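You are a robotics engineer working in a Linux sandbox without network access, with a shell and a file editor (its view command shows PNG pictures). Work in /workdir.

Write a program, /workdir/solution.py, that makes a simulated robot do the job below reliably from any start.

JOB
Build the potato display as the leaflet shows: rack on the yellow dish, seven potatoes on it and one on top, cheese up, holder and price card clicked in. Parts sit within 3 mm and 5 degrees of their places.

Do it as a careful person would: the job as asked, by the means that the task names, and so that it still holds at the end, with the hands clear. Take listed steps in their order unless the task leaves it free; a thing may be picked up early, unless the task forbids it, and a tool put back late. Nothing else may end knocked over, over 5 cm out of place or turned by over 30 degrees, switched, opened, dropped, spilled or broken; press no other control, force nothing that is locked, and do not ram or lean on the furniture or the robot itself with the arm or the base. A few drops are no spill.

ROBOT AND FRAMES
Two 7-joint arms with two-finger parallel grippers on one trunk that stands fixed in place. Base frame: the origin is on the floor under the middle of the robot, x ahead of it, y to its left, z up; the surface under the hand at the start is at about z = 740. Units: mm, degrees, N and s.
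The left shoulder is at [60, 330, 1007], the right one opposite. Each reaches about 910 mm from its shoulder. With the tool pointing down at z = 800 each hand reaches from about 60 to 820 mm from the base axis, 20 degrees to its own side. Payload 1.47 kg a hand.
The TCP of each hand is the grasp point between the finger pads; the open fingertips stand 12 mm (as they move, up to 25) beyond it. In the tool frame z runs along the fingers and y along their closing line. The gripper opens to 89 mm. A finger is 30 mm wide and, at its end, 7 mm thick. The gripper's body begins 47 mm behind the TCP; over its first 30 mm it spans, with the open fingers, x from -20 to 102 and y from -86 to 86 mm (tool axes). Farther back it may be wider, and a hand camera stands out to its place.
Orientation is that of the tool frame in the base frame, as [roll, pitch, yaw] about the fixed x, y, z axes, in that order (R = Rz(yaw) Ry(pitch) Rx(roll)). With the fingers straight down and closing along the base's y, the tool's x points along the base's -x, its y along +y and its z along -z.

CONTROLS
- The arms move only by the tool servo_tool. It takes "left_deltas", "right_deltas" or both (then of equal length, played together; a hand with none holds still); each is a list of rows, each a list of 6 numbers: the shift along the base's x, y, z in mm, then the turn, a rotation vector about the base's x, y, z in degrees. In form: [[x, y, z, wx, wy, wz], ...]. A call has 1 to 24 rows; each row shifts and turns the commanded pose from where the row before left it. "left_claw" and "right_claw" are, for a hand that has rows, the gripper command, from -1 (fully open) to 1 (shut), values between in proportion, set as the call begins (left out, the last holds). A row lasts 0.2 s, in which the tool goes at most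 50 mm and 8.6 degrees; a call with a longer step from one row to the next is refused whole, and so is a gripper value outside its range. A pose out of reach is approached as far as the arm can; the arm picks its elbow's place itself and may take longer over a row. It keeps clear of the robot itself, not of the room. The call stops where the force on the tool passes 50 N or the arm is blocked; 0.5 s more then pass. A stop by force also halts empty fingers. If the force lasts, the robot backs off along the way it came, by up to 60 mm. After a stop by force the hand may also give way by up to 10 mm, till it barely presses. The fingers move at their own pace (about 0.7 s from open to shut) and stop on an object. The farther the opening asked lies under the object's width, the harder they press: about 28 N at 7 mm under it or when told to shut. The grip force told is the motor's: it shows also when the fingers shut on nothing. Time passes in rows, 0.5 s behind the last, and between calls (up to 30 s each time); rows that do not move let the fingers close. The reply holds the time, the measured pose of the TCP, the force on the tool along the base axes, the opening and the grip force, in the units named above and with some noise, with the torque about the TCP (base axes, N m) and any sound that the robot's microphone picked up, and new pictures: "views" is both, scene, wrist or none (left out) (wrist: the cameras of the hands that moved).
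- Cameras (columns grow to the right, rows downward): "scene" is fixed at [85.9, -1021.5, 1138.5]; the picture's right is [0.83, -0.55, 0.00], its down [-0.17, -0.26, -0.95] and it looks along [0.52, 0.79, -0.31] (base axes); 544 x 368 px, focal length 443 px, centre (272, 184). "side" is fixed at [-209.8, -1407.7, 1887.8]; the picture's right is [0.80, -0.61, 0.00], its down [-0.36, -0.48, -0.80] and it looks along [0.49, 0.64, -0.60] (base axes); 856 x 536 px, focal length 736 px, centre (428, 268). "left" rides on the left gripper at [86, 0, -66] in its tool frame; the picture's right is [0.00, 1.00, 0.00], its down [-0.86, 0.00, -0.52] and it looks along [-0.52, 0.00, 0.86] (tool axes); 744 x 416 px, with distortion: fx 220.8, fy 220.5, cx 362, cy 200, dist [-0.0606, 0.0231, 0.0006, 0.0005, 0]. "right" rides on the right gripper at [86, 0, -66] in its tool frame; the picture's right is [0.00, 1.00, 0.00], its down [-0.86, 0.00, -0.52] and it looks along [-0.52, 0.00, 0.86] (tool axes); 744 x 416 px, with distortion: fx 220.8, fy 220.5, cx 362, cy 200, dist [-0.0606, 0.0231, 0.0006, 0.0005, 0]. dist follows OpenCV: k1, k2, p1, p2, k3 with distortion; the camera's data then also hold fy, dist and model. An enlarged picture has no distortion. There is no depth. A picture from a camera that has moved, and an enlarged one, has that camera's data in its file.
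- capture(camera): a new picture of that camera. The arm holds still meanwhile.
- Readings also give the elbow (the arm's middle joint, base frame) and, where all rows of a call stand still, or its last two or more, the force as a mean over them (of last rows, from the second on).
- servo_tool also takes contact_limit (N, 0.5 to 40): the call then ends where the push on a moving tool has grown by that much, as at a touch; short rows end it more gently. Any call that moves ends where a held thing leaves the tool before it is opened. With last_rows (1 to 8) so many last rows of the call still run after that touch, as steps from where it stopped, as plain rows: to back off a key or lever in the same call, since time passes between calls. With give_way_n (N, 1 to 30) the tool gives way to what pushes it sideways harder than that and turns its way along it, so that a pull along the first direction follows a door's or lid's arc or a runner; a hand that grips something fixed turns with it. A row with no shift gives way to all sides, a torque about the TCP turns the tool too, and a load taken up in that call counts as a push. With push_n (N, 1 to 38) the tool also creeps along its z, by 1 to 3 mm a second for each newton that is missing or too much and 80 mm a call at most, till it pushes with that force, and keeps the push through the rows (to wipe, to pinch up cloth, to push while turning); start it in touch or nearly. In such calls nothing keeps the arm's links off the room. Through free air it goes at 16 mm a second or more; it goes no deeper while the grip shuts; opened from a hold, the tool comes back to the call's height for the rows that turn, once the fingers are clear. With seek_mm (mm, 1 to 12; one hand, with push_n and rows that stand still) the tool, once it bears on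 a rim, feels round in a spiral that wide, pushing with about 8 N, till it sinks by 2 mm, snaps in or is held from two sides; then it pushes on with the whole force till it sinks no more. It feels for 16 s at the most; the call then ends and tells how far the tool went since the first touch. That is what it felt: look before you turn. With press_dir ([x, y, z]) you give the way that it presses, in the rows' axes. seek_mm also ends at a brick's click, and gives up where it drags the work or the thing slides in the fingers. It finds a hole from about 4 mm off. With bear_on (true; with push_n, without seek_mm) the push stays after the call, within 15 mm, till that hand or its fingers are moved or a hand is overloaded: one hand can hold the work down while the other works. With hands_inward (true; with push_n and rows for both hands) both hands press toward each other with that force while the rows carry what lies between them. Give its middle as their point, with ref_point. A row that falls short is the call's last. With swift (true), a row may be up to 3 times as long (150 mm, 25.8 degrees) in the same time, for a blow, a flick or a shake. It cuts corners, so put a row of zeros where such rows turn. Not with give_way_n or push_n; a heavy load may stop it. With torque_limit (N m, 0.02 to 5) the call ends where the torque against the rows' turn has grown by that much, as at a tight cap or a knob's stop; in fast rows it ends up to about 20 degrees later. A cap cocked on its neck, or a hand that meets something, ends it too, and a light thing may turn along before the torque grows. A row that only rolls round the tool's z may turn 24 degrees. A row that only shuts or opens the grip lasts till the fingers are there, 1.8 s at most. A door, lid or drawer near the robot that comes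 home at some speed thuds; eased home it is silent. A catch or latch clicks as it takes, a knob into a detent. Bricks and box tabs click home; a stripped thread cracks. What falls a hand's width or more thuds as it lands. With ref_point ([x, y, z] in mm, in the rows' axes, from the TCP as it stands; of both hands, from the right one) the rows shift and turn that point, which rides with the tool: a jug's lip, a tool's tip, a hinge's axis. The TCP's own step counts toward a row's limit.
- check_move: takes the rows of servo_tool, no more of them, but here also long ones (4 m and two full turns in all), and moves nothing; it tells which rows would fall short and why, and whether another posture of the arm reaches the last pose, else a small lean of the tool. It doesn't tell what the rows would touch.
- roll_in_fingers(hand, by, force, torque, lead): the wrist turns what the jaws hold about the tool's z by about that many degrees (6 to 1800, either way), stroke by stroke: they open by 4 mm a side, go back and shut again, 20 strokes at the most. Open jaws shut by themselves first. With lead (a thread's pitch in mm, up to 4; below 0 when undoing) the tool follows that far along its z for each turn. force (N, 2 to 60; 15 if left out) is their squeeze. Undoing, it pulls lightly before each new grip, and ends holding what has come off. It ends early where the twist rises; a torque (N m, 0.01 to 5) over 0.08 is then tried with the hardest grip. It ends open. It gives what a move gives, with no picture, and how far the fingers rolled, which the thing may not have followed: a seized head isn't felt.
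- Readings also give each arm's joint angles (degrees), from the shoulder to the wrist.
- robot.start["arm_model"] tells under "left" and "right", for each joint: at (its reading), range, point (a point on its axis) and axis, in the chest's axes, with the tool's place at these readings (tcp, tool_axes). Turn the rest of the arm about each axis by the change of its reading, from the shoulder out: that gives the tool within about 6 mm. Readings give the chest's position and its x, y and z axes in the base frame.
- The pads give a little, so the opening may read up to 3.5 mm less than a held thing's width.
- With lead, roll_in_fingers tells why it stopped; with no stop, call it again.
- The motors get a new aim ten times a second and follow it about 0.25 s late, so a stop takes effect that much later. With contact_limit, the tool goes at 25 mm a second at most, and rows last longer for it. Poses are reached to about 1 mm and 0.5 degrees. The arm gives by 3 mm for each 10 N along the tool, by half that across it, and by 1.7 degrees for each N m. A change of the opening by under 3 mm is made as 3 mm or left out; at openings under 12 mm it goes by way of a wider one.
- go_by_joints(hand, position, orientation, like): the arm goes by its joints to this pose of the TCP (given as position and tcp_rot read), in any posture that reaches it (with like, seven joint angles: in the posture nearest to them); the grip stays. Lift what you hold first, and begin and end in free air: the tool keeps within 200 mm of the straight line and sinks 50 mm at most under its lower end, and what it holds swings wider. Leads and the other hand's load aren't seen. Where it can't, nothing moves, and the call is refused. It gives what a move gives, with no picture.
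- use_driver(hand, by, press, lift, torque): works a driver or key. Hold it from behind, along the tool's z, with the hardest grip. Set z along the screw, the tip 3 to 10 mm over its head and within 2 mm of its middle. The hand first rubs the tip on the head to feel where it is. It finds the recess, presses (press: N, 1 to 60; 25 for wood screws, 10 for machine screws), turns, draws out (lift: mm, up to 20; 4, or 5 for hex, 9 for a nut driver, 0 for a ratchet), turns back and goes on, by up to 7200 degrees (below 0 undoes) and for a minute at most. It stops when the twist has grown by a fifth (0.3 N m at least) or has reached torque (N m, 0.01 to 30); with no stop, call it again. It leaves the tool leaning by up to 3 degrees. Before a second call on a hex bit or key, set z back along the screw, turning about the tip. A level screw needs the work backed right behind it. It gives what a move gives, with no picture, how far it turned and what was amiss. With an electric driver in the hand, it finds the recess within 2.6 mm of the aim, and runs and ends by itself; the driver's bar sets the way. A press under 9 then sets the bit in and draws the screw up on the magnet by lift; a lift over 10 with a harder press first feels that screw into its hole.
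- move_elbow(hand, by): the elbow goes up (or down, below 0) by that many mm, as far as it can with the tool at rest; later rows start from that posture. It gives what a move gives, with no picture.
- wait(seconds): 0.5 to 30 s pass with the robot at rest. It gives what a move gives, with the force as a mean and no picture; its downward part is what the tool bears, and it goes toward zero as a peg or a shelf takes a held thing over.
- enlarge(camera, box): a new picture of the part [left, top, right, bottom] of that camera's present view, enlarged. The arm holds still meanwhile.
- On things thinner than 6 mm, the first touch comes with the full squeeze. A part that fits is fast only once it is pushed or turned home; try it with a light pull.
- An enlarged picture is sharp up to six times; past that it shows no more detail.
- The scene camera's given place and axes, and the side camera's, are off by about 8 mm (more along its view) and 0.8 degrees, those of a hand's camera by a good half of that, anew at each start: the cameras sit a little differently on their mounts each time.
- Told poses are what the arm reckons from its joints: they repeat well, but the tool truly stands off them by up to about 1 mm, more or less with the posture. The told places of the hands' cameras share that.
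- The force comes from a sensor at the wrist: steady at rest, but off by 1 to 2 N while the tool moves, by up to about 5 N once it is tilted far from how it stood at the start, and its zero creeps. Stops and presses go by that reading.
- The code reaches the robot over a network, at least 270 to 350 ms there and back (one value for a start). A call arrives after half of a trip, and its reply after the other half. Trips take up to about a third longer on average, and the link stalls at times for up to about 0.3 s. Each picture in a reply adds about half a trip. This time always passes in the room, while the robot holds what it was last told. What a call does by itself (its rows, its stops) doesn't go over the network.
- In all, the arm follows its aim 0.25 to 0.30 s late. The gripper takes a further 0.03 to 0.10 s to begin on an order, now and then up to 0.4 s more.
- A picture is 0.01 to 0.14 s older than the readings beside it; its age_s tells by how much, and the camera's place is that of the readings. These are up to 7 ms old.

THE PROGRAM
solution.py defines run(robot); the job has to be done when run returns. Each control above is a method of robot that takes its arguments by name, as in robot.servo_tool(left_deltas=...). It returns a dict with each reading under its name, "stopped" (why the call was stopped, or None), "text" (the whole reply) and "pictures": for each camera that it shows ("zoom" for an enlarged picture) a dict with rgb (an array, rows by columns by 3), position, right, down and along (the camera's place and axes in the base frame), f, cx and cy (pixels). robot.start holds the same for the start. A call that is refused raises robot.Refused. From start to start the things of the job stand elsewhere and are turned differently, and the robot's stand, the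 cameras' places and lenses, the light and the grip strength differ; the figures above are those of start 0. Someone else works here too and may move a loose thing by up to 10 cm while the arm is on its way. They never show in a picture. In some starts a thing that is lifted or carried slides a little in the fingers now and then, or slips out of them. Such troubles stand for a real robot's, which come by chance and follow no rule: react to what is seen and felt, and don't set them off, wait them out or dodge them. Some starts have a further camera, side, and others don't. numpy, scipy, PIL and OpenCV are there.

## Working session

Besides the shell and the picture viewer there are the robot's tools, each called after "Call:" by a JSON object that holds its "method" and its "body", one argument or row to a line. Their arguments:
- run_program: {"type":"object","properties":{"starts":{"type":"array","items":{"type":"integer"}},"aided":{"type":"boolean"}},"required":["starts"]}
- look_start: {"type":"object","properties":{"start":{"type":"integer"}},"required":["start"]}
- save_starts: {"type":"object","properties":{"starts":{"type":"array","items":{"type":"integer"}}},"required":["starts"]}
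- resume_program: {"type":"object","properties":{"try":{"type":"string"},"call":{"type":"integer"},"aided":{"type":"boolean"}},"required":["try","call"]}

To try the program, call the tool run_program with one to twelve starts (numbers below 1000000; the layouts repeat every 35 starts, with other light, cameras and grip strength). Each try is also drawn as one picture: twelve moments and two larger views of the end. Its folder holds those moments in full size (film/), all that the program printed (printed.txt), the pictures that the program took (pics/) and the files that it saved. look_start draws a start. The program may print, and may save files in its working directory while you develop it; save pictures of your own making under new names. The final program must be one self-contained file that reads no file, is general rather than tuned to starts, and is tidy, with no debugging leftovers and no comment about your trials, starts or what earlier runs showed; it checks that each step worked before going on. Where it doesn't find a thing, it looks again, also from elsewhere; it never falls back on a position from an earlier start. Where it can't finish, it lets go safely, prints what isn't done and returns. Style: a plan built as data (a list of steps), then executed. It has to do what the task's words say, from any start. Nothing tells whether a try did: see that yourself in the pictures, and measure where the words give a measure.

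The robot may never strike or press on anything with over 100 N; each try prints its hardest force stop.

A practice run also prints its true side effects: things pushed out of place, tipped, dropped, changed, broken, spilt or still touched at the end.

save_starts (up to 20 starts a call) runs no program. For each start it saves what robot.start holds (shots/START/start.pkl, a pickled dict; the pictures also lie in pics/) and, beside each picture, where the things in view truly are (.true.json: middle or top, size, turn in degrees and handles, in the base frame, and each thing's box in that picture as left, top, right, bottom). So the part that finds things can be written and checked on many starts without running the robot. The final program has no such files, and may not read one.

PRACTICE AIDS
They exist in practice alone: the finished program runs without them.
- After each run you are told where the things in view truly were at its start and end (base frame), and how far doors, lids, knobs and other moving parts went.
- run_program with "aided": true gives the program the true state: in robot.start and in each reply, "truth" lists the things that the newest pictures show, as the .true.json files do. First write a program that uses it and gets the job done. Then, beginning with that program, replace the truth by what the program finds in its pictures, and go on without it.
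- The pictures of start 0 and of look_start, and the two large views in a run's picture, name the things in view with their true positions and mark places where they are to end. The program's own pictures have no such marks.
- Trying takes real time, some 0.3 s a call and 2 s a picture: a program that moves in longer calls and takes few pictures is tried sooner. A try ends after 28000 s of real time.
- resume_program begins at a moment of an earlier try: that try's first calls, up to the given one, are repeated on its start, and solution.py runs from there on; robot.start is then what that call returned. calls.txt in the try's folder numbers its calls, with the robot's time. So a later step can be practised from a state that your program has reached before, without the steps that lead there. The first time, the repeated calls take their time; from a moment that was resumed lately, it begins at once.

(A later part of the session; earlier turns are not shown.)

Call:
{"method": "run_program", "body": {
  "starts": [26,61,7,23,29,9,2,21,3,27],
  "aided": true
}}

```text
start 26: the program ran to its end; ended at 1432 s after 946 calls; force stops 0; side effects: none; picture: runs/071_start26/film.png
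truly, at the start (base frame, mm): square yellow dish middle [656.0, -67.0, 776.0], turned -80.0 degrees; potato rack middle [598.0, -411.0, 765.0], turned -26.0 degrees; cheese potato middle [488.0, 178.0, 764.0], turned -179.0 degrees; cheese potato middle [491.0, 263.0, 764.0], turned 174.0 degrees; cheese potato middle [492.0, 346.0, 764.0], turned -1.0 degrees; cheese potato middle [586.0, 174.0, 764.0], turned 178.0 degrees; cheese potato middle [587.0, 257.0, 764.0], turned -6.0 degrees; cheese potato middle [592.0, 346.0, 764.0], turned -177.0 degrees; cheese potato middle [682.0, 167.0, 764.0], turned 2.0 degrees; cheese potato middle [687.0, 256.0, 764.0], turned 176.0 degrees; card holder middle [879.0, -319.0, 811.0], turned -63.0 degrees; cheese potato price card middle [932.0, -421.0, 781.0], turned -63.0 degrees; dark baking tray middle [588.0, 258.0, 746.0], turned -92.0 degrees; uncapped kale pouch middle [607.0, 500.0, 806.0], turned -87.0 degrees; uncapped kale pouch middle [677.0, 500.0, 806.0], turned -92.0 degrees; uncapped kale pouch middle [747.0, 500.0, 806.0], turned -89.0 degrees
truly, at the end (base frame, mm): square yellow dish middle [656.0, -68.0, 776.0], turned -80.0 degrees; potato rack middle [655.0, -68.0, 820.0], turned -80.0 degrees; cheese potato middle [731.0, -102.0, 835.0], turned -80.0 degrees; cheese potato middle [667.0, -144.0, 835.0], turned -80.0 degrees; cheese potato middle [593.0, -127.0, 835.0], turned -80.0 degrees; cheese potato middle [714.0, -7.0, 835.0], turned -80.0 degrees; cheese potato middle [653.0, -68.0, 835.0], turned -80.0 degrees; cheese potato middle [575.0, -33.0, 835.0], turned -81.0 degrees; cheese potato middle [640.0, 8.0, 835.0], turned -80.0 degrees; cheese potato middle [654.0, -67.0, 874.0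], turned -80.0 degrees; card holder middle [761.0, -49.0, 881.0], turned -80.0 degrees; cheese potato price card middle [761.0, -50.0, 969.0], turned -80.0 degrees; uncapped kale pouch middle [607.0, 500.0, 806.0], turned -87.0 degrees; dark baking tray middle [588.0, 258.0, 746.0], turned -92.0 degrees; uncapped kale pouch middle [677.0, 500.0, 806.0], turned -92.0 degrees; uncapped carrot pouch middle [607.0, 620.0, 806.0], turned -93.0 degrees
truly, parts that move: pizza box inner wall turns from 90 (shut) to 0 (open) degrees: 0 at the start, 0 to 0 on the way, 0 at the end; pizza box wall top turns from 90 (shut) to 0 (open) degrees: -0 at the start, -0 to -0 on the way, -0 at the end; pizza box front wall turns from 90 (shut) to 0 (open) degrees: -0 at the start, -0 to -0 on the way, -0 at the end; pizza box left front ear turns from 90 (shut) to 0 (open) degrees: -0 at the start, -0 to -0 on the way, -0 at the end
price card clicked in: the right hand was stopped
The potato display is built.

start 61: the program ran to its end; ended at 1282 s after 860 calls; force stops 0; side effects: none; picture: runs/071_start61/film.png
truly, at the start (base frame, mm): square yellow dish middle [656.0, -67.0, 776.0], turned -80.0 degrees; potato rack middle [598.0, -411.0, 765.0], turned -26.0 degrees; cheese potato middle [488.0, 178.0, 764.0], turned -179.0 degrees; cheese potato middle [491.0, 263.0, 764.0], turned 174.0 degrees; cheese potato middle [492.0, 346.0, 764.0], turned -1.0 degrees; cheese potato middle [586.0, 174.0, 764.0], turned 178.0 degrees; cheese potato middle [587.0, 257.0, 764.0], turned -6.0 degrees; cheese potato middle [592.0, 346.0, 764.0], turned -177.0 degrees; cheese potato middle [682.0, 167.0, 764.0], turned 2.0 degrees; cheese potato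 middle [687.0, 256.0, 764.0], turned 176.0 degrees; card holder middle [879.0, -319.0, 811.0], turned -63.0 degrees; cheese potato price card middle [932.0, -421.0, 781.0], turned -63.0 degrees; uncapped kale pouch middle [607.0, 500.0, 806.0], turned -87.0 degrees; dark baking tray middle [588.0, 258.0, 746.0], turned -92.0 degrees; uncapped kale pouch middle [677.0, 500.0, 806.0], turned -92.0 degrees; uncapped carrot pouch middle [607.0, 620.0, 806.0], turned -93.0 degrees
truly, at the end (base frame, mm): square yellow dish middle [655.0, -66.0, 776.0], turned -80.0 degrees; potato rack middle [656.0, -66.0, 820.0], turned -79.0 degrees; cheese potato middle [732.0, -99.0, 835.0], turned -79.0 degrees; cheese potato middle [668.0, -140.0, 835.0], turned -79.0 degrees; cheese potato middle [594.0, -126.0, 835.0], turned -79.0 degrees; cheese potato middle [713.0, -5.0, 835.0], turned -79.0 degrees; cheese potato middle [655.0, -65.0, 835.0], turned -79.0 degrees; cheese potato middle [653.0, -65.0, 874.0], turned -79.0 degrees; cheese potato middle [639.0, 10.0, 835.0], turned -79.0 degrees; cheese potato middle [577.0, -31.0, 835.0], turned -79.0 degrees; card holder middle [762.0, -45.0, 881.0], turned -79.0 degrees; cheese potato price card middle [762.0, -45.0, 969.0], turned -79.0 degrees; uncapped kale pouch middle [607.0, 500.0, 806.0], turned -87.0 degrees; dark baking tray middle [588.0, 258.0, 746.0], turned -92.0 degrees; uncapped kale pouch middle [677.0, 500.0, 806.0], turned -92.0 degrees; uncapped carrot pouch middle [607.0, 620.0, 806.0], turned -93.0 degrees
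truly, parts that move: pizza box inner wall turns from 90 (shut) to 0 (open) degrees: 0 at the start, 0 to 0 on the way, 0 at the end; pizza box wall top turns from 90 (shut) to 0 (open) degrees: -0 at the start, -0 to -0 on the way, -0 at the end; pizza box front wall turns from 90 (shut) to 0 (open) degrees: -0 at the start, -0 to -0 on the way, -0 at the end; pizza box left front ear turns from 90 (shut) to 0 (open) degrees: -0 at the start, -0 to -0 on the way, -0 at the end
right potato on the rack: the potato is not where it was
front left potato on the rack: the right hand was stopped
price card clicked in: the right hand was stopped
The potato display is built.

start 7: the program ran to its end; ended at 2517 s after 1493 calls; force stops 0; side effects: none; picture: runs/071_start7/film.png
truly, at the start (base frame, mm): square yellow dish middle [626.0, -149.0, 776.0], turned -88.0 degrees; potato rack middle [486.0, -444.0, 765.0], turned -175.0 degrees; cheese potato middle [518.0, 94.0, 764.0], turned -176.0 degrees; cheese potato middle [517.0, 180.0, 764.0], turned 177.0 degrees; cheese potato middle [513.0, 263.0, 764.0], turned 2.0 degrees; cheese potato middle [616.0, 97.0, 764.0], turned -179.0 degrees; cheese potato middle [612.0, 179.0, 764.0], turned -3.0 degrees; cheese potato middle [612.0, 269.0, 764.0], turned -174.0 degrees; cheese potato middle [712.0, 95.0, 764.0], turned 5.0 degrees; cheese potato middle [712.0, 185.0, 764.0], turned 179.0 degrees; card holder middle [901.0, -319.0, 811.0], turned -123.0 degrees; cheese potato price card middle [840.0, -416.0, 781.0], turned -123.0 degrees; uncapped kale pouch middle [557.0, 450.0, 806.0], turned -87.0 degrees; dark baking tray middle [613.0, 181.0, 746.0], turned -89.0 degrees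; uncapped kale pouch middle [627.0, 450.0, 806.0], turned -92.0 degrees; uncapped kale pouch middle [697.0, 450.0, 806.0], turned -89.0 degrees
truly, at the end (base frame, mm): square yellow dish middle [626.0, -149.0, 776.0], turned -89.0 degrees; potato rack middle [632.0, -153.0, 820.0], turned -90.0 degrees; cheese potato middle [700.0, -199.0, 835.0], turned -90.0 degrees; cheese potato middle [700.0, -102.0, 835.0], turned -90.0 degrees; cheese potato middle [631.0, -152.0, 835.0], turned -90.0 degrees; cheese potato middle [630.0, -229.0, 835.0], turned -90.0 degrees; cheese potato middle [630.0, -75.0, 835.0], turned -90.0 degrees; cheese potato middle [560.0, -104.0, 835.0], turned -90.0 degrees; cheese potato middle [561.0, -201.0, 835.0], turned -90.0 degrees; cheese potato middle [630.0, -151.0, 874.0], turned -90.0 degrees; card holder middle [739.0, -152.0, 881.0], turned -90.0 degrees; cheese potato price card middle [825.0, -415.0, 791.0], turned 63.0 degrees; uncapped kale pouch middle [557.0, 450.0, 806.0], turned -87.0 degrees; uncapped carrot pouch middle [557.0, 570.0, 806.0], turned -93.0 degrees; uncapped kale pouch middle [627.0, 450.0, 806.0], turned -92.0 degrees; uncapped carrot pouch middle [627.0, 570.0, 806.0], turned -88.0 degrees
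truly, parts that move: pizza box inner wall turns from 90 (shut) to 0 (open) degrees: 0 at the start, 0 to 0 on the way, 0 at the end; pizza box wall top turns from 90 (shut) to 0 (open) degrees: -0 at the start, -0 to -0 on the way, -0 at the end; pizza box right front ear turns from 90 (shut) to 0 (open) degrees: -0 at the start, -0 to -0 on the way, -0 at the end; pizza box left front ear turns from 90 (shut) to 0 (open) degrees: -0 at the start, -0 to -0 on the way, -0 at the end; pizza box front wall turns from 90 (shut) to 0 (open) degrees: -0 at the start, -0 to -0 on the way, -0 at the end; pizza box right side turns from 90 (shut) to 0 (open) degrees: 0 at the start, 0 to 0 on the way, 0 at the end
price card clicked in: the right hand was stopped
price card clicked in: the card does not click in
price card clicked in: the card does not click in
price card clicked in: the card does not click in
price card clicked in: the card does not click in
price card clicked in: the card does not click in
Not done: price card clicked in; sign upright

start 23: the program ran to its end; ended at 1662 s after 1082 calls; force stops 0; side effects: none; picture: runs/071_start23/film.png
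truly, at the start (base frame, mm): square yellow dish middle [481.0, -173.0, 776.0], turned -91.0 degrees; potato rack middle [681.0, -500.0, 765.0], turned -2.0 degrees; cheese potato middle [488.0, 118.0, 764.0], turned 177.0 degrees; cheese potato middle [496.0, 203.0, 764.0], turned 170.0 degrees; cheese potato middle [502.0, 286.0, 764.0], turned -5.0 degrees; cheese potato middle [585.0, 108.0, 764.0], turned 174.0 degrees; cheese potato middle [591.0, 191.0, 764.0], turned -10.0 degrees; cheese potato middle [602.0, 280.0, 764.0], turned 179.0 degrees; cheese potato middle [680.0, 96.0, 764.0], turned -2.0 degrees; cheese potato middle [691.0, 184.0, 764.0], turned 172.0 degrees; card holder middle [874.0, -282.0, 811.0], turned -96.0 degrees; cheese potato price card middle [863.0, -397.0, 781.0], turned -96.0 degrees; dark baking tray middle [592.0, 192.0, 746.0], turned -96.0 degrees; uncapped kale pouch middle [607.0, 450.0, 806.0], turned -87.0 degrees
truly, at the end (base frame, mm): square yellow dish middle [481.0, -173.0, 776.0], turned -91.0 degrees; potato rack middle [482.0, -174.0, 820.0], turned -91.0 degrees; cheese potato middle [480.0, -173.0, 874.0], turned -91.0 degrees; cheese potato middle [551.0, -126.0, 835.0], turned -91.0 degrees; cheese potato middle [481.0, -96.0, 835.0], turned -91.0 degrees; cheese potato middle [548.0, -222.0, 835.0], turned -92.0 degrees; cheese potato middle [479.0, -250.0, 835.0], turned -91.0 degrees; cheese potato middle [411.0, -123.0, 835.0], turned -91.0 degrees; cheese potato middle [480.0, -172.0, 835.0], turned -91.0 degrees; cheese potato middle [409.0, -219.0, 835.0], turned -91.0 degrees; card holder middle [590.0, -176.0, 881.0], turned -90.0 degrees; cheese potato price card middle [590.0, -177.0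, 969.0], turned -90.0 degrees; uncapped kale pouch middle [607.0, 450.0, 806.0], turned -87.0 degrees; uncapped carrot pouch middle [607.0, 570.0, 806.0], turned -93.0 degrees; uncapped kale pouch middle [677.0, 450.0, 806.0], turned -92.0 degrees; uncapped carrot pouch middle [677.0, 570.0, 806.0], turned -88.0 degrees
truly, parts that move: pizza box inner wall turns from 90 (shut) to 0 (open) degrees: 0 at the start, 0 to 0 on the way, 0 at the end; pizza box left front ear turns from 90 (shut) to 0 (open) degrees: -0 at the start, -0 to -0 on the way, -0 at the end; pizza box wall top turns from 90 (shut) to 0 (open) degrees: -0 at the start, -0 to -0 on the way, -0 at the end; pizza box front wall turns from 90 (shut) to 0 (open) degrees: -0 at the start, -0 to -0 on the way, -0 at the end; pizza box right front ear turns from 90 (shut) to 0 (open) degrees: -0 at the start, -0 to -0 on the way, -0 at the end; pizza box right side turns from 90 (shut) to 0 (open) degrees: 0 at the start, 0 to 0 on the way, 0 at the end
rack on the dish: the rack is not where it was
back right potato on the rack: the right hand was stopped
middle potato on the rack: the right hand was stopped
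price card clicked in: the right hand was stopped
The potato display is built.

start 29: the program ran to its end; ended at 1259 s after 824 calls; force stops 0; side effects: none; picture: runs/071_start29/film.png
truly, at the start (base frame, mm): square yellow dish middle [680.0, -113.0, 776.0], turned -89.0 degrees; potato rack middle [649.0, -442.0, 765.0], turned -135.0 degrees; cheese potato middle [510.0, 103.0, 764.0], turned -173.0 degrees; cheese potato middle [504.0, 189.0, 764.0], turned -180.0 degrees; cheese potato middle [495.0, 271.0, 764.0], turned 5.0 degrees; cheese potato middle [608.0, 110.0, 764.0], turned -176.0 degrees; cheese potato middle [599.0, 193.0, 764.0], turned 0.0 degrees; cheese potato middle [595.0, 282.0, 764.0], turned -171.0 degrees; cheese potato middle [704.0, 114.0, 764.0], turned 8.0 degrees; cheese potato middle [699.0, 203.0, 764.0], turned -178.0 degrees; card holder middle [878.0, -299.0, 811.0], turned -70.0 degrees; cheese potato price card middle [919.0, -407.0, 781.0], turned -70.0 degrees; uncapped kale pouch middle [607.0, 450.0, 806.0], turned -87.0 degrees; dark baking tray middle [600.0, 195.0, 746.0], turned -86.0 degrees; uncapped kale pouch middle [677.0, 450.0, 806.0], turned -92.0 degrees; uncapped carrot pouch middle [607.0, 570.0, 806.0], turned -93.0 degrees
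truly, at the end (base frame, mm): square yellow dish middle [679.0, -114.0, 776.0], turned -89.0 degrees; potato rack middle [679.0, -114.0, 820.0], turned -89.0 degrees; cheese potato middle [748.0, -159.0, 835.0], turned -90.0 degrees; cheese potato middle [747.0, -64.0, 835.0], turned -89.0 degrees; cheese potato middle [677.0, -113.0, 835.0], turned -89.0 degrees; cheese potato middle [678.0, -190.0, 835.0], turned -90.0 degrees; cheese potato middle [676.0, -37.0, 835.0], turned -89.0 degrees; cheese potato middle [607.0, -66.0, 835.0], turned -90.0 degrees; cheese potato middle [609.0, -162.0, 835.0], turned -90.0 degrees; cheese potato middle [677.0, -112.0, 874.0], turned -89.0 degrees; card holder middle [787.0, -113.0, 881.0], turned -89.0 degrees; cheese potato price card middle [787.0, -113.0, 969.0], turned -90.0 degrees; uncapped kale pouch middle [607.0, 450.0, 806.0], turned -87.0 degrees; uncapped carrot pouch middle [607.0, 570.0, 806.0], turned -93.0 degrees; uncapped kale pouch middle [677.0, 450.0, 806.0], turned -92.0 degrees; uncapped carrot pouch middle [677.0, 570.0, 806.0], turned -88.0 degrees
truly, parts that move: pizza box inner wall turns from 90 (shut) to 0 (open) degrees: 0 at the start, 0 to 0 on the way, 0 at the end; pizza box wall top turns from 90 (shut) to 0 (open) degrees: -0 at the start, -0 to -0 on the way, -0 at the end; pizza box front wall turns from 90 (shut) to 0 (open) degrees: -0 at the start, -0 to -0 on the way, -0 at the end; pizza box left front ear turns from 90 (shut) to 0 (open) degrees: -0 at the start, -0 to -0 on the way, -0 at the end
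price card clicked in: the right hand was stopped
The potato display is built.

start 9: the program ran to its end; ended at 1243 s after 815 calls; force stops 0; side effects: none; picture: runs/071_start9/film.png
truly, at the start (base frame, mm): square yellow dish middle [635.0, -116.0, 776.0], turned -91.0 degrees; potato rack middle [498.0, -452.0, 765.0], turned -87.0 degrees; cheese potato middle [522.0, 113.0, 764.0], turned -173.0 degrees; cheese potato middle [516.0, 198.0, 764.0], turned -180.0 degrees; cheese potato middle [508.0, 281.0, 764.0], turned 5.0 degrees; cheese potato middle [620.0, 120.0, 764.0], turned -176.0 degrees; cheese potato middle [612.0, 202.0, 764.0], turned 0.0 degrees; cheese potato middle [608.0, 291.0, 764.0], turned -171.0 degrees; cheese potato middle [716.0, 123.0, 764.0], turned 8.0 degrees; cheese potato middle [712.0, 212.0, 764.0], turned -178.0 degrees; card holder middle [745.0, -421.0, 811.0], turned -68.0 degrees; cheese potato price card middle [789.0, -527.0, 781.0], turned -68.0 degrees; uncapped kale pouch middle [557.0, 450.0, 806.0], turned -87.0 degrees; dark baking tray middle [613.0, 204.0, 746.0], turned -86.0 degrees; uncapped kale pouch middle [627.0, 450.0, 806.0], turned -92.0 degrees; uncapped kale pouch middle [697.0, 450.0, 806.0], turned -89.0 degrees
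truly, at the end (base frame, mm): square yellow dish middle [635.0, -116.0, 776.0], turned -91.0 degrees; potato rack middle [635.0, -116.0, 820.0], turned -91.0 degrees; cheese potato middle [702.0, -163.0, 835.0], turned -91.0 degrees; cheese potato middle [705.0, -68.0, 835.0], turned -91.0 degrees; cheese potato middle [634.0, -114.0, 835.0], turned -91.0 degrees; cheese potato middle [632.0, -191.0, 835.0], turned -91.0 degrees; cheese potato middle [635.0, -38.0, 835.0], turned -91.0 degrees; cheese potato middle [565.0, -65.0, 835.0], turned -91.0 degrees; cheese potato middle [563.0, -161.0, 835.0], turned -92.0 degrees; cheese potato middle [633.0, -115.0, 874.0], turned -91.0 degrees; card holder middle [743.0, -117.0, 881.0], turned -91.0 degrees; cheese potato price card middle [742.0, -117.0, 969.0], turned -91.0 degrees; uncapped kale pouch middle [557.0, 450.0, 806.0], turned -87.0 degrees; uncapped carrot pouch middle [557.0, 570.0, 806.0], turned -93.0 degrees; uncapped kale pouch middle [627.0, 450.0, 806.0], turned -92.0 degrees; uncapped carrot pouch middle [627.0, 570.0, 806.0], turned -88.0 degrees
truly, parts that move: pizza box inner wall turns from 90 (shut) to 0 (open) degrees: 0 at the start, 0 to 0 on the way, 0 at the end; pizza box wall top turns from 90 (shut) to 0 (open) degrees: -0 at the start, -0 to -0 on the way, -0 at the end; pizza box front wall turns from 90 (shut) to 0 (open) degrees: -0 at the start, -0 to -0 on the way, -0 at the end; pizza box left front ear turns from 90 (shut) to 0 (open) degrees: -0 at the start, -0 to -0 on the way, -0 at the end
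price card clicked in: the right hand was stopped
The potato display is built.

start 2: the program ran to its end; ended at 1342 s after 833 calls; force stops 0; side effects: none; picture: runs/071_start2/film.png
truly, at the start (base frame, mm): square yellow dish middle [684.0, -232.0, 776.0], turned -93.0 degrees; potato rack middle [586.0, -555.0, 765.0], turned 159.0 degrees; cheese potato middle [521.0, -10.0, 764.0], turned -178.0 degrees; cheese potato middle [523.0, 76.0, 764.0], turned 175.0 degrees; cheese potato middle [522.0, 159.0, 764.0], turned 0.0 degrees; cheese potato middle [620.0, -11.0, 764.0], turned 179.0 degrees; cheese potato middle [619.0, 71.0, 764.0], turned -5.0 degrees; cheese potato middle [622.0, 161.0, 764.0], turned -176.0 degrees; cheese potato middle [716.0, -16.0, 764.0], turned 3.0 degrees; cheese potato middle [719.0, 73.0, 764.0], turned 177.0 degrees; card holder middle [857.0, -487.0, 811.0], turned -102.0 degrees; cheese potato price card middle [834.0, -600.0, 781.0], turned -102.0 degrees; dark baking tray middle [620.0, 73.0, 746.0], turned -91.0 degrees; uncapped kale pouch middle [607.0, 350.0, 806.0], turned -87.0 degrees; uncapped kale pouch middle [677.0, 350.0, 806.0], turned -92.0 degrees; uncapped kale pouch middle [747.0, 350.0, 806.0], turned -89.0 degrees
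truly, at the end (base frame, mm): square yellow dish middle [683.0, -232.0, 776.0], turned -93.0 degrees; potato rack middle [683.0, -232.0, 820.0], turned -93.0 degrees; cheese potato middle [749.0, -283.0, 835.0], turned -93.0 degrees; cheese potato middle [755.0, -187.0, 835.0], turned -93.0 degrees; cheese potato middle [681.0, -231.0, 835.0], turned -93.0 degrees; cheese potato middle [677.0, -308.0, 835.0], turned -93.0 degrees; cheese potato middle [686.0, -154.0, 835.0], turned -93.0 degrees; cheese potato middle [615.0, -179.0, 835.0], turned -93.0 degrees; cheese potato middle [609.0, -276.0, 835.0], turned -93.0 degrees; cheese potato middle [681.0, -231.0, 874.0], turned -93.0 degrees; card holder middle [791.0, -238.0, 881.0], turned -93.0 degrees; cheese potato price card middle [790.0, -238.0, 969.0], turned 87.0 degrees; uncapped kale pouch middle [607.0, 350.0, 806.0], turned -87.0 degrees; uncapped carrot pouch middle [607.0, 470.0, 806.0], turned -93.0 degrees; uncapped kale pouch middle [677.0, 350.0, 806.0], turned -92.0 degrees; uncapped carrot pouch middle [677.0, 470.0, 806.0], turned -88.0 degrees
truly, parts that move: pizza box inner wall turns from 90 (shut) to 0 (open) degrees: 0 at the start, 0 to 0 on the way, 0 at the end; pizza box wall top turns from 90 (shut) to 0 (open) degrees: -0 at the start, -0 to -0 on the way, -0 at the end; pizza box left front ear turns from 90 (shut) to 0 (open) degrees: -0 at the start, -0 to -0 on the way, -0 at the end; pizza box right front ear turns from 90 (shut) to 0 (open) degrees: -0 at the start, -0 to -0 on the way, -0 at the end; pizza box front wall turns from 90 (shut) to 0 (open) degrees: -0 at the start, -0 to -0 on the way, -0 at the end
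price card clicked in: the right hand was stopped
The potato display is built.

start 21: the program ran to its end; ended at 1110 s after 738 calls; force stops 0; side effects: none; picture: runs/071_start21/film.png
truly, at the start (base frame, mm): square yellow dish middle [617.0, -270.0, 776.0], turned -90.0 degrees; potato rack middle [481.0, -569.0, 765.0], turned 16.0 degrees; cheese potato middle [468.0, -59.0, 764.0], turned -172.0 degrees; cheese potato middle [461.0, 27.0, 764.0], turned -179.0 degrees; cheese potato middle [451.0, 109.0, 764.0], turned 6.0 degrees; cheese potato middle [566.0, -50.0, 764.0], turned -175.0 degrees; cheese potato middle [556.0, 32.0, 764.0], turned 1.0 degrees; cheese potato middle [551.0, 121.0, 764.0], turned -170.0 degrees; cheese potato middle [662.0, -45.0, 764.0], turned 9.0 degrees; cheese potato middle [656.0, 44.0, 764.0], turned -177.0 degrees; card holder middle [838.0, -422.0, 811.0], turned -61.0 degrees; cheese potato price card middle [895.0, -522.0, 781.0], turned -61.0 degrees; dark baking tray middle [557.0, 34.0, 746.0], turned -85.0 degrees; uncapped kale pouch middle [557.0, 300.0, 806.0], turned -87.0 degrees; uncapped kale pouch middle [627.0, 300.0, 806.0], turned -92.0 degrees; uncapped kale pouch middle [697.0, 300.0, 806.0], turned -89.0 degrees
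truly, at the end (base frame, mm): square yellow dish middle [617.0, -270.0, 776.0], turned -90.0 degrees; potato rack middle [616.0, -269.0, 820.0], turned -90.0 degrees; cheese potato middle [685.0, -316.0, 835.0], turned -90.0 degrees; cheese potato middle [684.0, -220.0, 835.0], turned -90.0 degrees; cheese potato middle [615.0, -268.0, 835.0], turned -90.0 degrees; cheese potato middle [615.0, -346.0, 835.0], turned -90.0 degrees; cheese potato middle [614.0, -191.0, 835.0], turned -90.0 degrees; cheese potato middle [545.0, -220.0, 835.0], turned -90.0 degrees; cheese potato middle [544.0, -316.0, 835.0], turned -90.0 degrees; cheese potato middle [615.0, -268.0, 874.0], turned -90.0 degrees; card holder middle [724.0, -269.0, 881.0], turned -90.0 degrees; cheese potato price card middle [724.0, -269.0, 969.0], turned -89.0 degrees; uncapped carrot pouch middle [557.0, 420.0, 806.0], turned -93.0 degrees; uncapped kale pouch middle [557.0, 300.0, 806.0], turned -87.0 degrees; uncapped carrot pouch middle [627.0, 420.0, 806.0], turned -88.0 degrees; uncapped kale pouch middle [627.0, 300.0, 806.0], turned -92.0 degrees
truly, parts that move: pizza box inner wall turns from 90 (shut) to 0 (open) degrees: 0 at the start, 0 to 0 on the way, 0 at the end; pizza box left front ear turns from 90 (shut) to 0 (open) degrees: -0 at the start, -0 to -0 on the way, -0 at the end; pizza box wall top turns from 90 (shut) to 0 (open) degrees: -0 at the start, -0 to -0 on the way, -0 at the end; pizza box right front ear turns from 90 (shut) to 0 (open) degrees: -0 at the start, -0 to -0 on the way, -0 at the end; pizza box front wall turns from 90 (shut) to 0 (open) degrees: -0 at the start, -0 to -0 on the way, -0 at the end
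price card clicked in: the right hand was stopped
The potato display is built.

start 3: the program ran to its end; ended at 1164 s after 781 calls; force stops 0; side effects: none; picture: runs/071_start3/film.png
truly, at the start (base frame, mm): square yellow dish middle [627.0, -176.0, 776.0], turned -91.0 degrees; potato rack middle [606.0, -517.0, 765.0], turned -112.0 degrees; cheese potato middle [484.0, 57.0, 764.0], turned -177.0 degrees; cheese potato middle [484.0, 143.0, 764.0], turned 176.0 degrees; cheese potato middle [481.0, 225.0, 764.0], turned 1.0 degrees; cheese potato middle [582.0, 57.0, 764.0], turned -180.0 degrees; cheese potato middle [579.0, 140.0, 764.0], turned -4.0 degrees; cheese potato middle [581.0, 229.0, 764.0], turned -175.0 degrees; cheese potato middle [678.0, 54.0, 764.0], turned 4.0 degrees; cheese potato middle [679.0, 143.0, 764.0], turned 178.0 degrees; card holder middle [873.0, -411.0, 811.0], turned -104.0 degrees; cheese potato price card middle [847.0, -523.0, 781.0], turned -104.0 degrees; dark baking tray middle [580.0, 141.0, 746.0], turned -90.0 degrees; uncapped kale pouch middle [607.0, 400.0, 806.0], turned -87.0 degrees; uncapped kale pouch middle [677.0, 400.0, 806.0], turned -92.0 degrees; uncapped kale pouch middle [747.0, 400.0, 806.0], turned -89.0 degrees
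truly, at the end (base frame, mm): square yellow dish middle [627.0, -176.0, 776.0], turned -91.0 degrees; potato rack middle [626.0, -177.0, 820.0], turned -91.0 degrees; cheese potato middle [694.0, -225.0, 835.0], turned -91.0 degrees; cheese potato middle [695.0, -128.0, 835.0], turned -91.0 degrees; cheese potato middle [625.0, -176.0, 835.0], turned -90.0 degrees; cheese potato middle [624.0, -253.0, 835.0], turned -91.0 degrees; cheese potato middle [627.0, -98.0, 835.0], turned -91.0 degrees; cheese potato middle [555.0, -127.0, 835.0], turned -91.0 degrees; cheese potato middle [554.0, -223.0, 835.0], turned -91.0 degrees; cheese potato middle [624.0, -175.0, 874.0], turned -91.0 degrees; card holder middle [734.0, -178.0, 881.0], turned -90.0 degrees; cheese potato price card middle [734.0, -177.0, 969.0], turned -90.0 degrees; uncapped kale pouch middle [607.0, 400.0, 806.0], turned -87.0 degrees; uncapped carrot pouch middle [607.0, 520.0, 806.0], turned -93.0 degrees; uncapped kale pouch middle [677.0, 400.0, 806.0], turned -92.0 degrees; uncapped carrot pouch middle [677.0, 520.0, 806.0], turned -88.0 degrees
truly, parts that move: pizza box inner wall turns from 90 (shut) to 0 (open) degrees: 0 at the start, 0 to 0 on the way, 0 at the end; pizza box wall top turns from 90 (shut) to 0 (open) degrees: -0 at the start, -0 to -0 on the way, -0 at the end; pizza box front wall turns from 90 (shut) to 0 (open) degrees: -0 at the start, -0 to -0 on the way, -0 at the end; pizza box left front ear turns from 90 (shut) to 0 (open) degrees: -0 at the start, -0 to -0 on the way, -0 at the end
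price card clicked in: the right hand was stopped
The potato display is built.

start 27: the program ran to its end; ended at 1501 s after 953 calls; force stops 0; side effects: none; picture: runs/071_start27/film.png
truly, at the start (base frame, mm): square yellow dish middle [593.0, -155.0, 776.0], turned -173.0 degrees; potato rack middle [618.0, -452.0, 765.0], turned -2.0 degrees; cheese potato middle [497.0, 94.0, 764.0], turned -176.0 degrees; cheese potato middle [496.0, 180.0, 764.0], turned 177.0 degrees; cheese potato middle [493.0, 263.0, 764.0], turned 2.0 degrees; cheese potato middle [595.0, 96.0, 764.0], turned -179.0 degrees; cheese potato middle [592.0, 178.0, 764.0], turned -3.0 degrees; cheese potato middle [592.0, 268.0, 764.0], turned -174.0 degrees; cheese potato middle [692.0, 94.0, 764.0], turned 5.0 degrees; cheese potato middle [692.0, 183.0, 764.0], turned 179.0 degrees; card holder middle [863.0, -281.0, 811.0], turned -64.0 degrees; cheese potato price card middle [915.0, -384.0, 781.0], turned -64.0 degrees; dark baking tray middle [593.0, 180.0, 746.0], turned -89.0 degrees; uncapped kale pouch middle [557.0, 450.0, 806.0], turned -87.0 degrees; uncapped kale pouch middle [627.0, 450.0, 806.0], turned -92.0 degrees
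truly, at the end (base frame, mm): square yellow dish middle [593.0, -155.0, 776.0], turned -173.0 degrees; potato rack middle [593.0, -155.0, 820.0], turned -82.0 degrees; cheese potato middle [667.0, -192.0, 835.0], turned -82.0 degrees; cheese potato middle [654.0, -96.0, 835.0], turned -83.0 degrees; cheese potato middle [592.0, -154.0, 835.0], turned -82.0 degrees; cheese potato middle [602.0, -230.0, 835.0], turned -82.0 degrees; cheese potato middle [581.0, -78.0, 835.0], turned -82.0 degrees; cheese potato middle [516.0, -116.0, 835.0], turned -82.0 degrees; cheese potato middle [529.0, -211.0, 835.0], turned -83.0 degrees; cheese potato middle [591.0, -154.0, 874.0], turned -82.0 degrees; card holder middle [700.0, -140.0, 881.0], turned -82.0 degrees; cheese potato price card middle [700.0, -141.0, 969.0], turned 98.0 degrees; uncapped kale pouch middle [557.0, 450.0, 806.0], turned -87.0 degrees; uncapped carrot pouch middle [557.0, 570.0, 806.0], turned -93.0 degrees; uncapped kale pouch middle [627.0, 450.0, 806.0], turned -92.0 degrees; uncapped carrot pouch middle [627.0, 570.0, 806.0], turned -88.0 degrees
truly, parts that move: pizza box inner wall turns from 90 (shut) to 0 (open) degrees: 0 at the start, 0 to 0 on the way, 0 at the end; pizza box wall top turns from 90 (shut) to 0 (open) degrees: -0 at the start, -0 to -0 on the way, -0 at the end; pizza box front wall turns from 90 (shut) to 0 (open) degrees: -0 at the start, -0 to -0 on the way, -0 at the end; pizza box left front ear turns from 90 (shut) to 0 (open) degrees: -0 at the start, -0 to -0 on the way, -0 at the end; pizza box right front ear turns from 90 (shut) to 0 (open) degrees: -0 at the start, -0 to -0 on the way, -0 at the end; pizza box right side turns from 90 (shut) to 0 (open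) degrees: 0 at the start, 0 to 0 on the way, 0 at the end
price card clicked in: the right hand was stopped
The potato display is built.
```

```bash
cd /workdir/dev; ls; cat mk.sh; cat ../runs/071_start7/log.txt | tail -80
```

```text
align.py
base0.py
bundle.npz
bundle.py
dbg.py
e1.py
e2.py
e3.py
e4.py
e5.py
e6.py
e7.py
e8.py
ed.py
hist.py
kin.py
lay.py
leaf.py
leafH0.npy
leaf_rect.png
lib.py
margins.py
mk.sh
model.npy
motion0.py
near.py
p0_head.py
p1_geom.py
p2_potato.py
p3_calib.py
p3_edges.py
p4_rack.py
p4_sign.py
p5_hand.py
p5_moves.py
p6_job.py
p7_plan.py
py
reach.py
rep.py
replay.py
res.sh
specks.txt
spk.py
t2.py
t3.py
t4.py
t5.py
t6.py
t7.py
t8.py
t9.py
t_geo.py
t_plan.py
t_pot.py
t_rack.py
t_rack2.py
t_sign.py
util.py
#!/bin/sh
cd /workdir/dev
ORDER="p0_head.py p1_geom.py p2_potato.py p3_calib.py p3_edges.py p4_rack.py p4_sign.py p5_hand.py p5_moves.py p6_job.py p7_plan.py"
cat $ORDER "$@" > ../solution.py
python3 -m pyflakes ../solution.py 2>/dev/null | head; python3 -c "import ast;ast.parse(open('../solution.py').read())"; wc -l ../solution.py
    ! #1242 clickin 2062s r [734.2, -149.1, 1022.5] [0.3, 0.5, -0.2] 2.0 [-10, 49, 19, 53, 40, 81, -96] stopped in row 18 (right hand): the force on the tool changed by as much as was asked; the commanded pose now lies on the row's line, as far along as the tool got
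    171_lineupcard_lz see_outline (734.4 -149.5 817.9 yaw -88.3 tilt 0.5) 0.77 
    171_lineupcard_lz see_outline (734.7 -150.3 957.7 yaw -88.5 tilt 0.2) 0.99 
    in hand card [-0.7, -0.0, 0.4, 0.0, -0.5, 0.0]
    ! #1253 clickin 2079s r [735.1, -151.0, 1022.6] [0.4, 0.5, -0.3] 2.0 [-10, 50, 19, 52, 40, 81, -97] stopped in row 19 (right hand): the force on the tool changed by as much as was asked; the commanded pose now lies on the row's line, as far along as the tool got
    ! #1254 clickin 2096s r [734.9, -150.0, 1022.0] [0.4, 0.2, 7.7] 2.0 [-11, 48, 20, 55, 40, 79, -97] the right tool went since the first touch: [0.3, 0.7, -0.6]
    172_lineupcard_lz see_outline (734.4 -149.5 817.8 yaw -88.3 tilt 0.6) 0.80 
    172_lineupcard_lz see_outline (734.9 -150.6 958.5 yaw -88.8 tilt 0.6) 1.00 
    in hand card [1.1, -0.1, 0.6, 0.0, -1.0, 0.0]
    173_lineupcard_lz see_outline (734.4 -149.5 817.8 yaw -88.3 tilt 0.5) 0.81 
    173_lineupcard_lz see_outline (734.9 -151.4 963.6 yaw -88.3 tilt 0.7) 1.00 
    in hand card [0.2, -0.0, -0.2, -0.0, 0.0, 0.0]
    174_lineupcard_lz see_outline (734.4 -149.4 817.8 yaw -88.3 tilt 0.6) 0.80 
    174_lineupcard_lz see_outline (733.9 -150.6 963.5 yaw -88.3 tilt 0.7) 1.00 
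    in hand card [-0.1, -0.0, 0.2, -0.0, -0.0, 0.0]
    ! #1286 clickin 2136s r [735.5, -150.8, 1021.9] [0.5, 0.8, -0.6] 2.0 [-11, 50, 21, 53, 40, 81, -97] stopped in row 19 (right hand): the force on the tool changed by as much as was asked; the commanded pose now lies on the row's line, as far along as the tool got
    ! #1287 clickin 2153s r [735.8, -150.7, 1021.2] [0.2, 0.9, 6.3] 2.0 [-12, 49, 22, 55, 40, 79, -97] the right tool went since the first touch: [0.2, 0.2, -0.6]
    175_lineupcard_lz see_outline (734.4 -149.6 817.7 yaw -88.3 tilt 0.7) 0.79 
    175_lineupcard_lz see_outline (735.9 -151.5 957.6 yaw -89.2 tilt 0.3) 1.00 
    in hand card [0.8, -0.1, 0.5, 0.0, -1.1, 0.0]
    176_lineupcard_lz see_outline (734.4 -149.7 817.7 yaw -88.3 tilt 0.6) 0.79 
    176_lineupcard_lz see_outline (733.9 -151.2 963.3 yaw -88.8 tilt 0.9) 1.00 
    in hand card [-0.1, -0.0, -0.3, 0.0, -0.0, -0.0]
    ! #1310 clickin 2182s r [735.2, -151.9, 1021.3] [0.1, 0.7, -0.4] 2.0 [-13, 50, 23, 54, 40, 80, -97] stopped in row 19 (right hand): the force on the tool changed by as much as was asked; the commanded pose now lies on the row's line, as far along as the tool got
    ! #1311 clickin 2200s r [734.7, -151.6, 1020.7] [0.4, 0.5, 7.0] 2.0 [-14, 49, 24, 56, 40, 79, -98] the right tool went since the first touch: [0.2, 0.3, -0.6]
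  TROUBLE #1315 ['x', 'setcard', 'clickin'] the card does not click in
    ! #1325 recover 2222s r [784.1, -409.4, 841.8] [0.4, 0.7, -0.5] 2.0 [-31, 61, 20, 62, 46, 61, -109] stopped in row 9 (right hand): the force on the tool changed by as much as was asked; the commanded pose now lies on the row's line, as far along as the tool got
  TROUBLE #1325 ['x', 'recover'] something is in the way
ACT price card clicked in #1327 2227s R [-33, 49, 20, 51, 42, 77, -92] [283, -454, 1160]
    177_lineupcard_lz see_outline (734.4 -149.3 817.9 yaw -88.3 tilt 0.7) 0.79 
    177_lineupcard_lz see_outline (734.2 -152.5 967.9 yaw -88.6 tilt 0.9) 1.00 
    in hand card [1.8, -0.0, 0.5, 0.0, -1.5, 0.0]
    178_lineupcard_lz see_outline (734.4 -149.7 817.8 yaw -88.3 tilt 0.5) 0.80 
    178_lineupcard_lz see_outline (734.2 -151.6 963.8 yaw -88.0 tilt 0.8) 1.00 
    in hand card [0.1, 0.0, 0.3, -0.0, 0.1, -0.0]
    179_lineupcard_lz see_outline (734.4 -149.7 817.8 yaw -88.3 tilt 0.6) 0.80 
    179_lineupcard_lz see_outline (734.1 -151.2 964.3 yaw -88.5 tilt 0.8) 1.00 
    in hand card [0.1, -0.0, -0.2, 0.0, -0.0, -0.0]
    ! #1357 clickin 2266s r [735.6, -151.5, 1020.9] [0.6, 0.5, -0.8] 2.0 [-16, 51, 28, 54, 37, 79, -97] stopped in row 19 (right hand): the force on the tool changed by as much as was asked; the commanded pose now lies on the row's line, as far along as the tool got
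    180_lineupcard_lz see_outline (734.4 -149.5 817.9 yaw -88.3 tilt 0.7) 0.75 
    180_lineupcard_lz see_outline (733.7 -150.6 957.4 yaw -88.1 tilt 0.7) 0.96 
    in hand card [-0.1, 0.0, -0.1, -0.0, -0.2, 0.0]
    181_lineupcard_lz see_outline (734.4 -149.4 818.0 yaw -88.3 tilt 0.8) 0.79 
    181_lineupcard_lz see_outline (734.2 -150.9 963.7 yaw -88.1 tilt 0.8) 1.00 
    in hand card [-0.3, 0.0, 0.0, -0.0, -0.0, 0.0]
    ! #1377 clickin 2292s r [734.9, -152.7, 1020.6] [0.3, 0.4, -0.2] 2.0 [-16, 51, 29, 56, 37, 78, -97] stopped in row 19 (right hand): the force on the tool changed by as much as was asked; the commanded pose now lies on the row's line, as far along as the tool got
    ! #1378 clickin 2309s r [735.5, -151.7, 1020.0] [0.0, 0.3, 6.6] 2.0 [-17, 50, 29, 57, 37, 77, -97] the right tool went since the first touch: [0.4, 0.6, -0.8]
    182_lineupcard_lz see_outline (734.4 -149.0 817.9 yaw -88.3 tilt 0.8) 0.78 
    182_lineupcard_lz see_outline (735.4 -152.1 958.3 yaw -89.0 tilt 0.7) 1.00 
    in hand card [2.2, -0.1, 0.7, 0.0, -1.4, 0.0]
    183_lineupcard_lz see_outline (734.4 -149.3 817.8 yaw -88.3 tilt 0.6) 0.79 
    183_lineupcard_lz see_outline (734.2 -151.1 963.4 yaw -88.4 tilt 0.8) 1.00 
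    in hand card [0.2, -0.0, 0.1, 0.0, 0.0, -0.0]
    ! #1401 clickin 2338s r [735.4, -151.3, 1019.8] [0.6, 0.3, -0.3] 2.0 [-17, 52, 30, 55, 37, 78, -97] stopped in row 20 (right hand): the force on the tool changed by as much as was asked; the commanded pose now lies on the row's line, as far along as the tool got
    ! #1402 clickin 2356s r [734.7, -150.3, 1019.0] [0.4, 0.6, 5.8] 2.0 [-18, 51, 31, 58, 38, 77, -98] the right tool went since the first touch: [-0.8, 0.7, -0.8]
    184_lineupcard_lz see_outline (734.4 -149.2 817.9 yaw -88.3 tilt 0.7) 0.78 
    184_lineupcard_lz see_outline (733.7 -151.5 958.4 yaw -88.9 tilt 0.6) 0.99 
    in hand card [1.7, -0.1, 1.0, 0.0, -1.7, 0.0]
    185_lineupcard_lz see_outline (734.4 -149.3 817.9 yaw -88.3 tilt 0.6) 0.79 
    185_lineupcard_lz see_outline (735.0 -150.8 963.8 yaw -88.4 tilt 0.9) 1.00 
    in hand card [0.3, -0.0, -0.3, 0.0, 0.1, 0.0]
    186_lineupcard_lz see_outline (734.4 -149.0 818.0 yaw -88.3 tilt 0.8) 0.78 
    186_lineupcard_lz see_outline (734.5 -151.3 963.8 yaw -88.4 tilt 0.5) 1.00 
    in hand card [-0.1, -0.0, 0.0, 0.0, -0.2, -0.0]
    ! #1434 clickin 2394s r [735.9, -152.7, 1018.8] [0.4, 0.7, -1.0] 2.0 [-18, 53, 31, 55, 38, 79, -98] stopped in row 19 (right hand): the force on the tool changed by as much as was asked; the commanded pose now lies on the row's line, as far along as the tool got
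    ! #1435 clickin 2412s r [735.9, -152.0, 1018.1] [0.0, 1.0, 7.1] 2.0 [-18, 52, 32, 57, 38, 77, -98] the right tool went since the first touch: [0.5, 0.5, -0.7]
  TROUBLE #1439 ['x', 'setcard', 'clickin'] the card does not click in
    ! #1450 recover 2436s r [784.4, -409.3, 838.9] [0.6, 0.6, -0.4] 2.0 [-36, 64, 27, 62, 44, 60, -110] stopped in row 11 (right hand): the force on the tool changed by as much as was asked; the commanded pose now lies on the row's line, as far along as the tool got
  TROUBLE #1450 ['x', 'recover'] something is in the way
    ! #1462 recover 2458s r [784.4, -409.8, 840.4] [0.5, 1.0, -0.7] 2.0 [-36, 64, 28, 62, 43, 60, -110] stopped in row 10 (right hand): the force on the tool changed by as much as was asked; the commanded pose now lies on the row's line, as far along as the tool got
  TROUBLE #1462 ['x', 'recover'] something is in the way
    ! #1463 recover 2460s r [784.7, -410.0, 840.7] [0.8, 0.7, -0.2] 2.0 [-36, 64, 28, 62, 43, 60, -110] stopped in row 2 (right hand): the force on the tool changed by as much as was asked; the commanded pose now lies on the row's line, as far along as the tool got
    187_findblock_rz see_block (812.8 -352.4 768.0 yaw -118.6 tilt 0.0) 0.79 T(812 -353 754 yaw -118 tilt 0)
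ACT block back in its place #1472 2481s R [-12, 4, 16, 111, -6, 36, 7] [134, -331, 1295]
    188_findblock_rz see_block (851.3 -363.7 768.0 yaw -116.7 tilt 0.0) 0.83 T(851 -365 754 yaw -116 tilt 0)
DONE block back in its place #1484 2505s
DONE dish back in its place #1484 2505s
ACT hands clear #1484 2505s R [-10, 13, 14, 100, -8, 38, 8] [174, -337, 1282]
DONE hands clear #1493 2517s
real 1643 s
```

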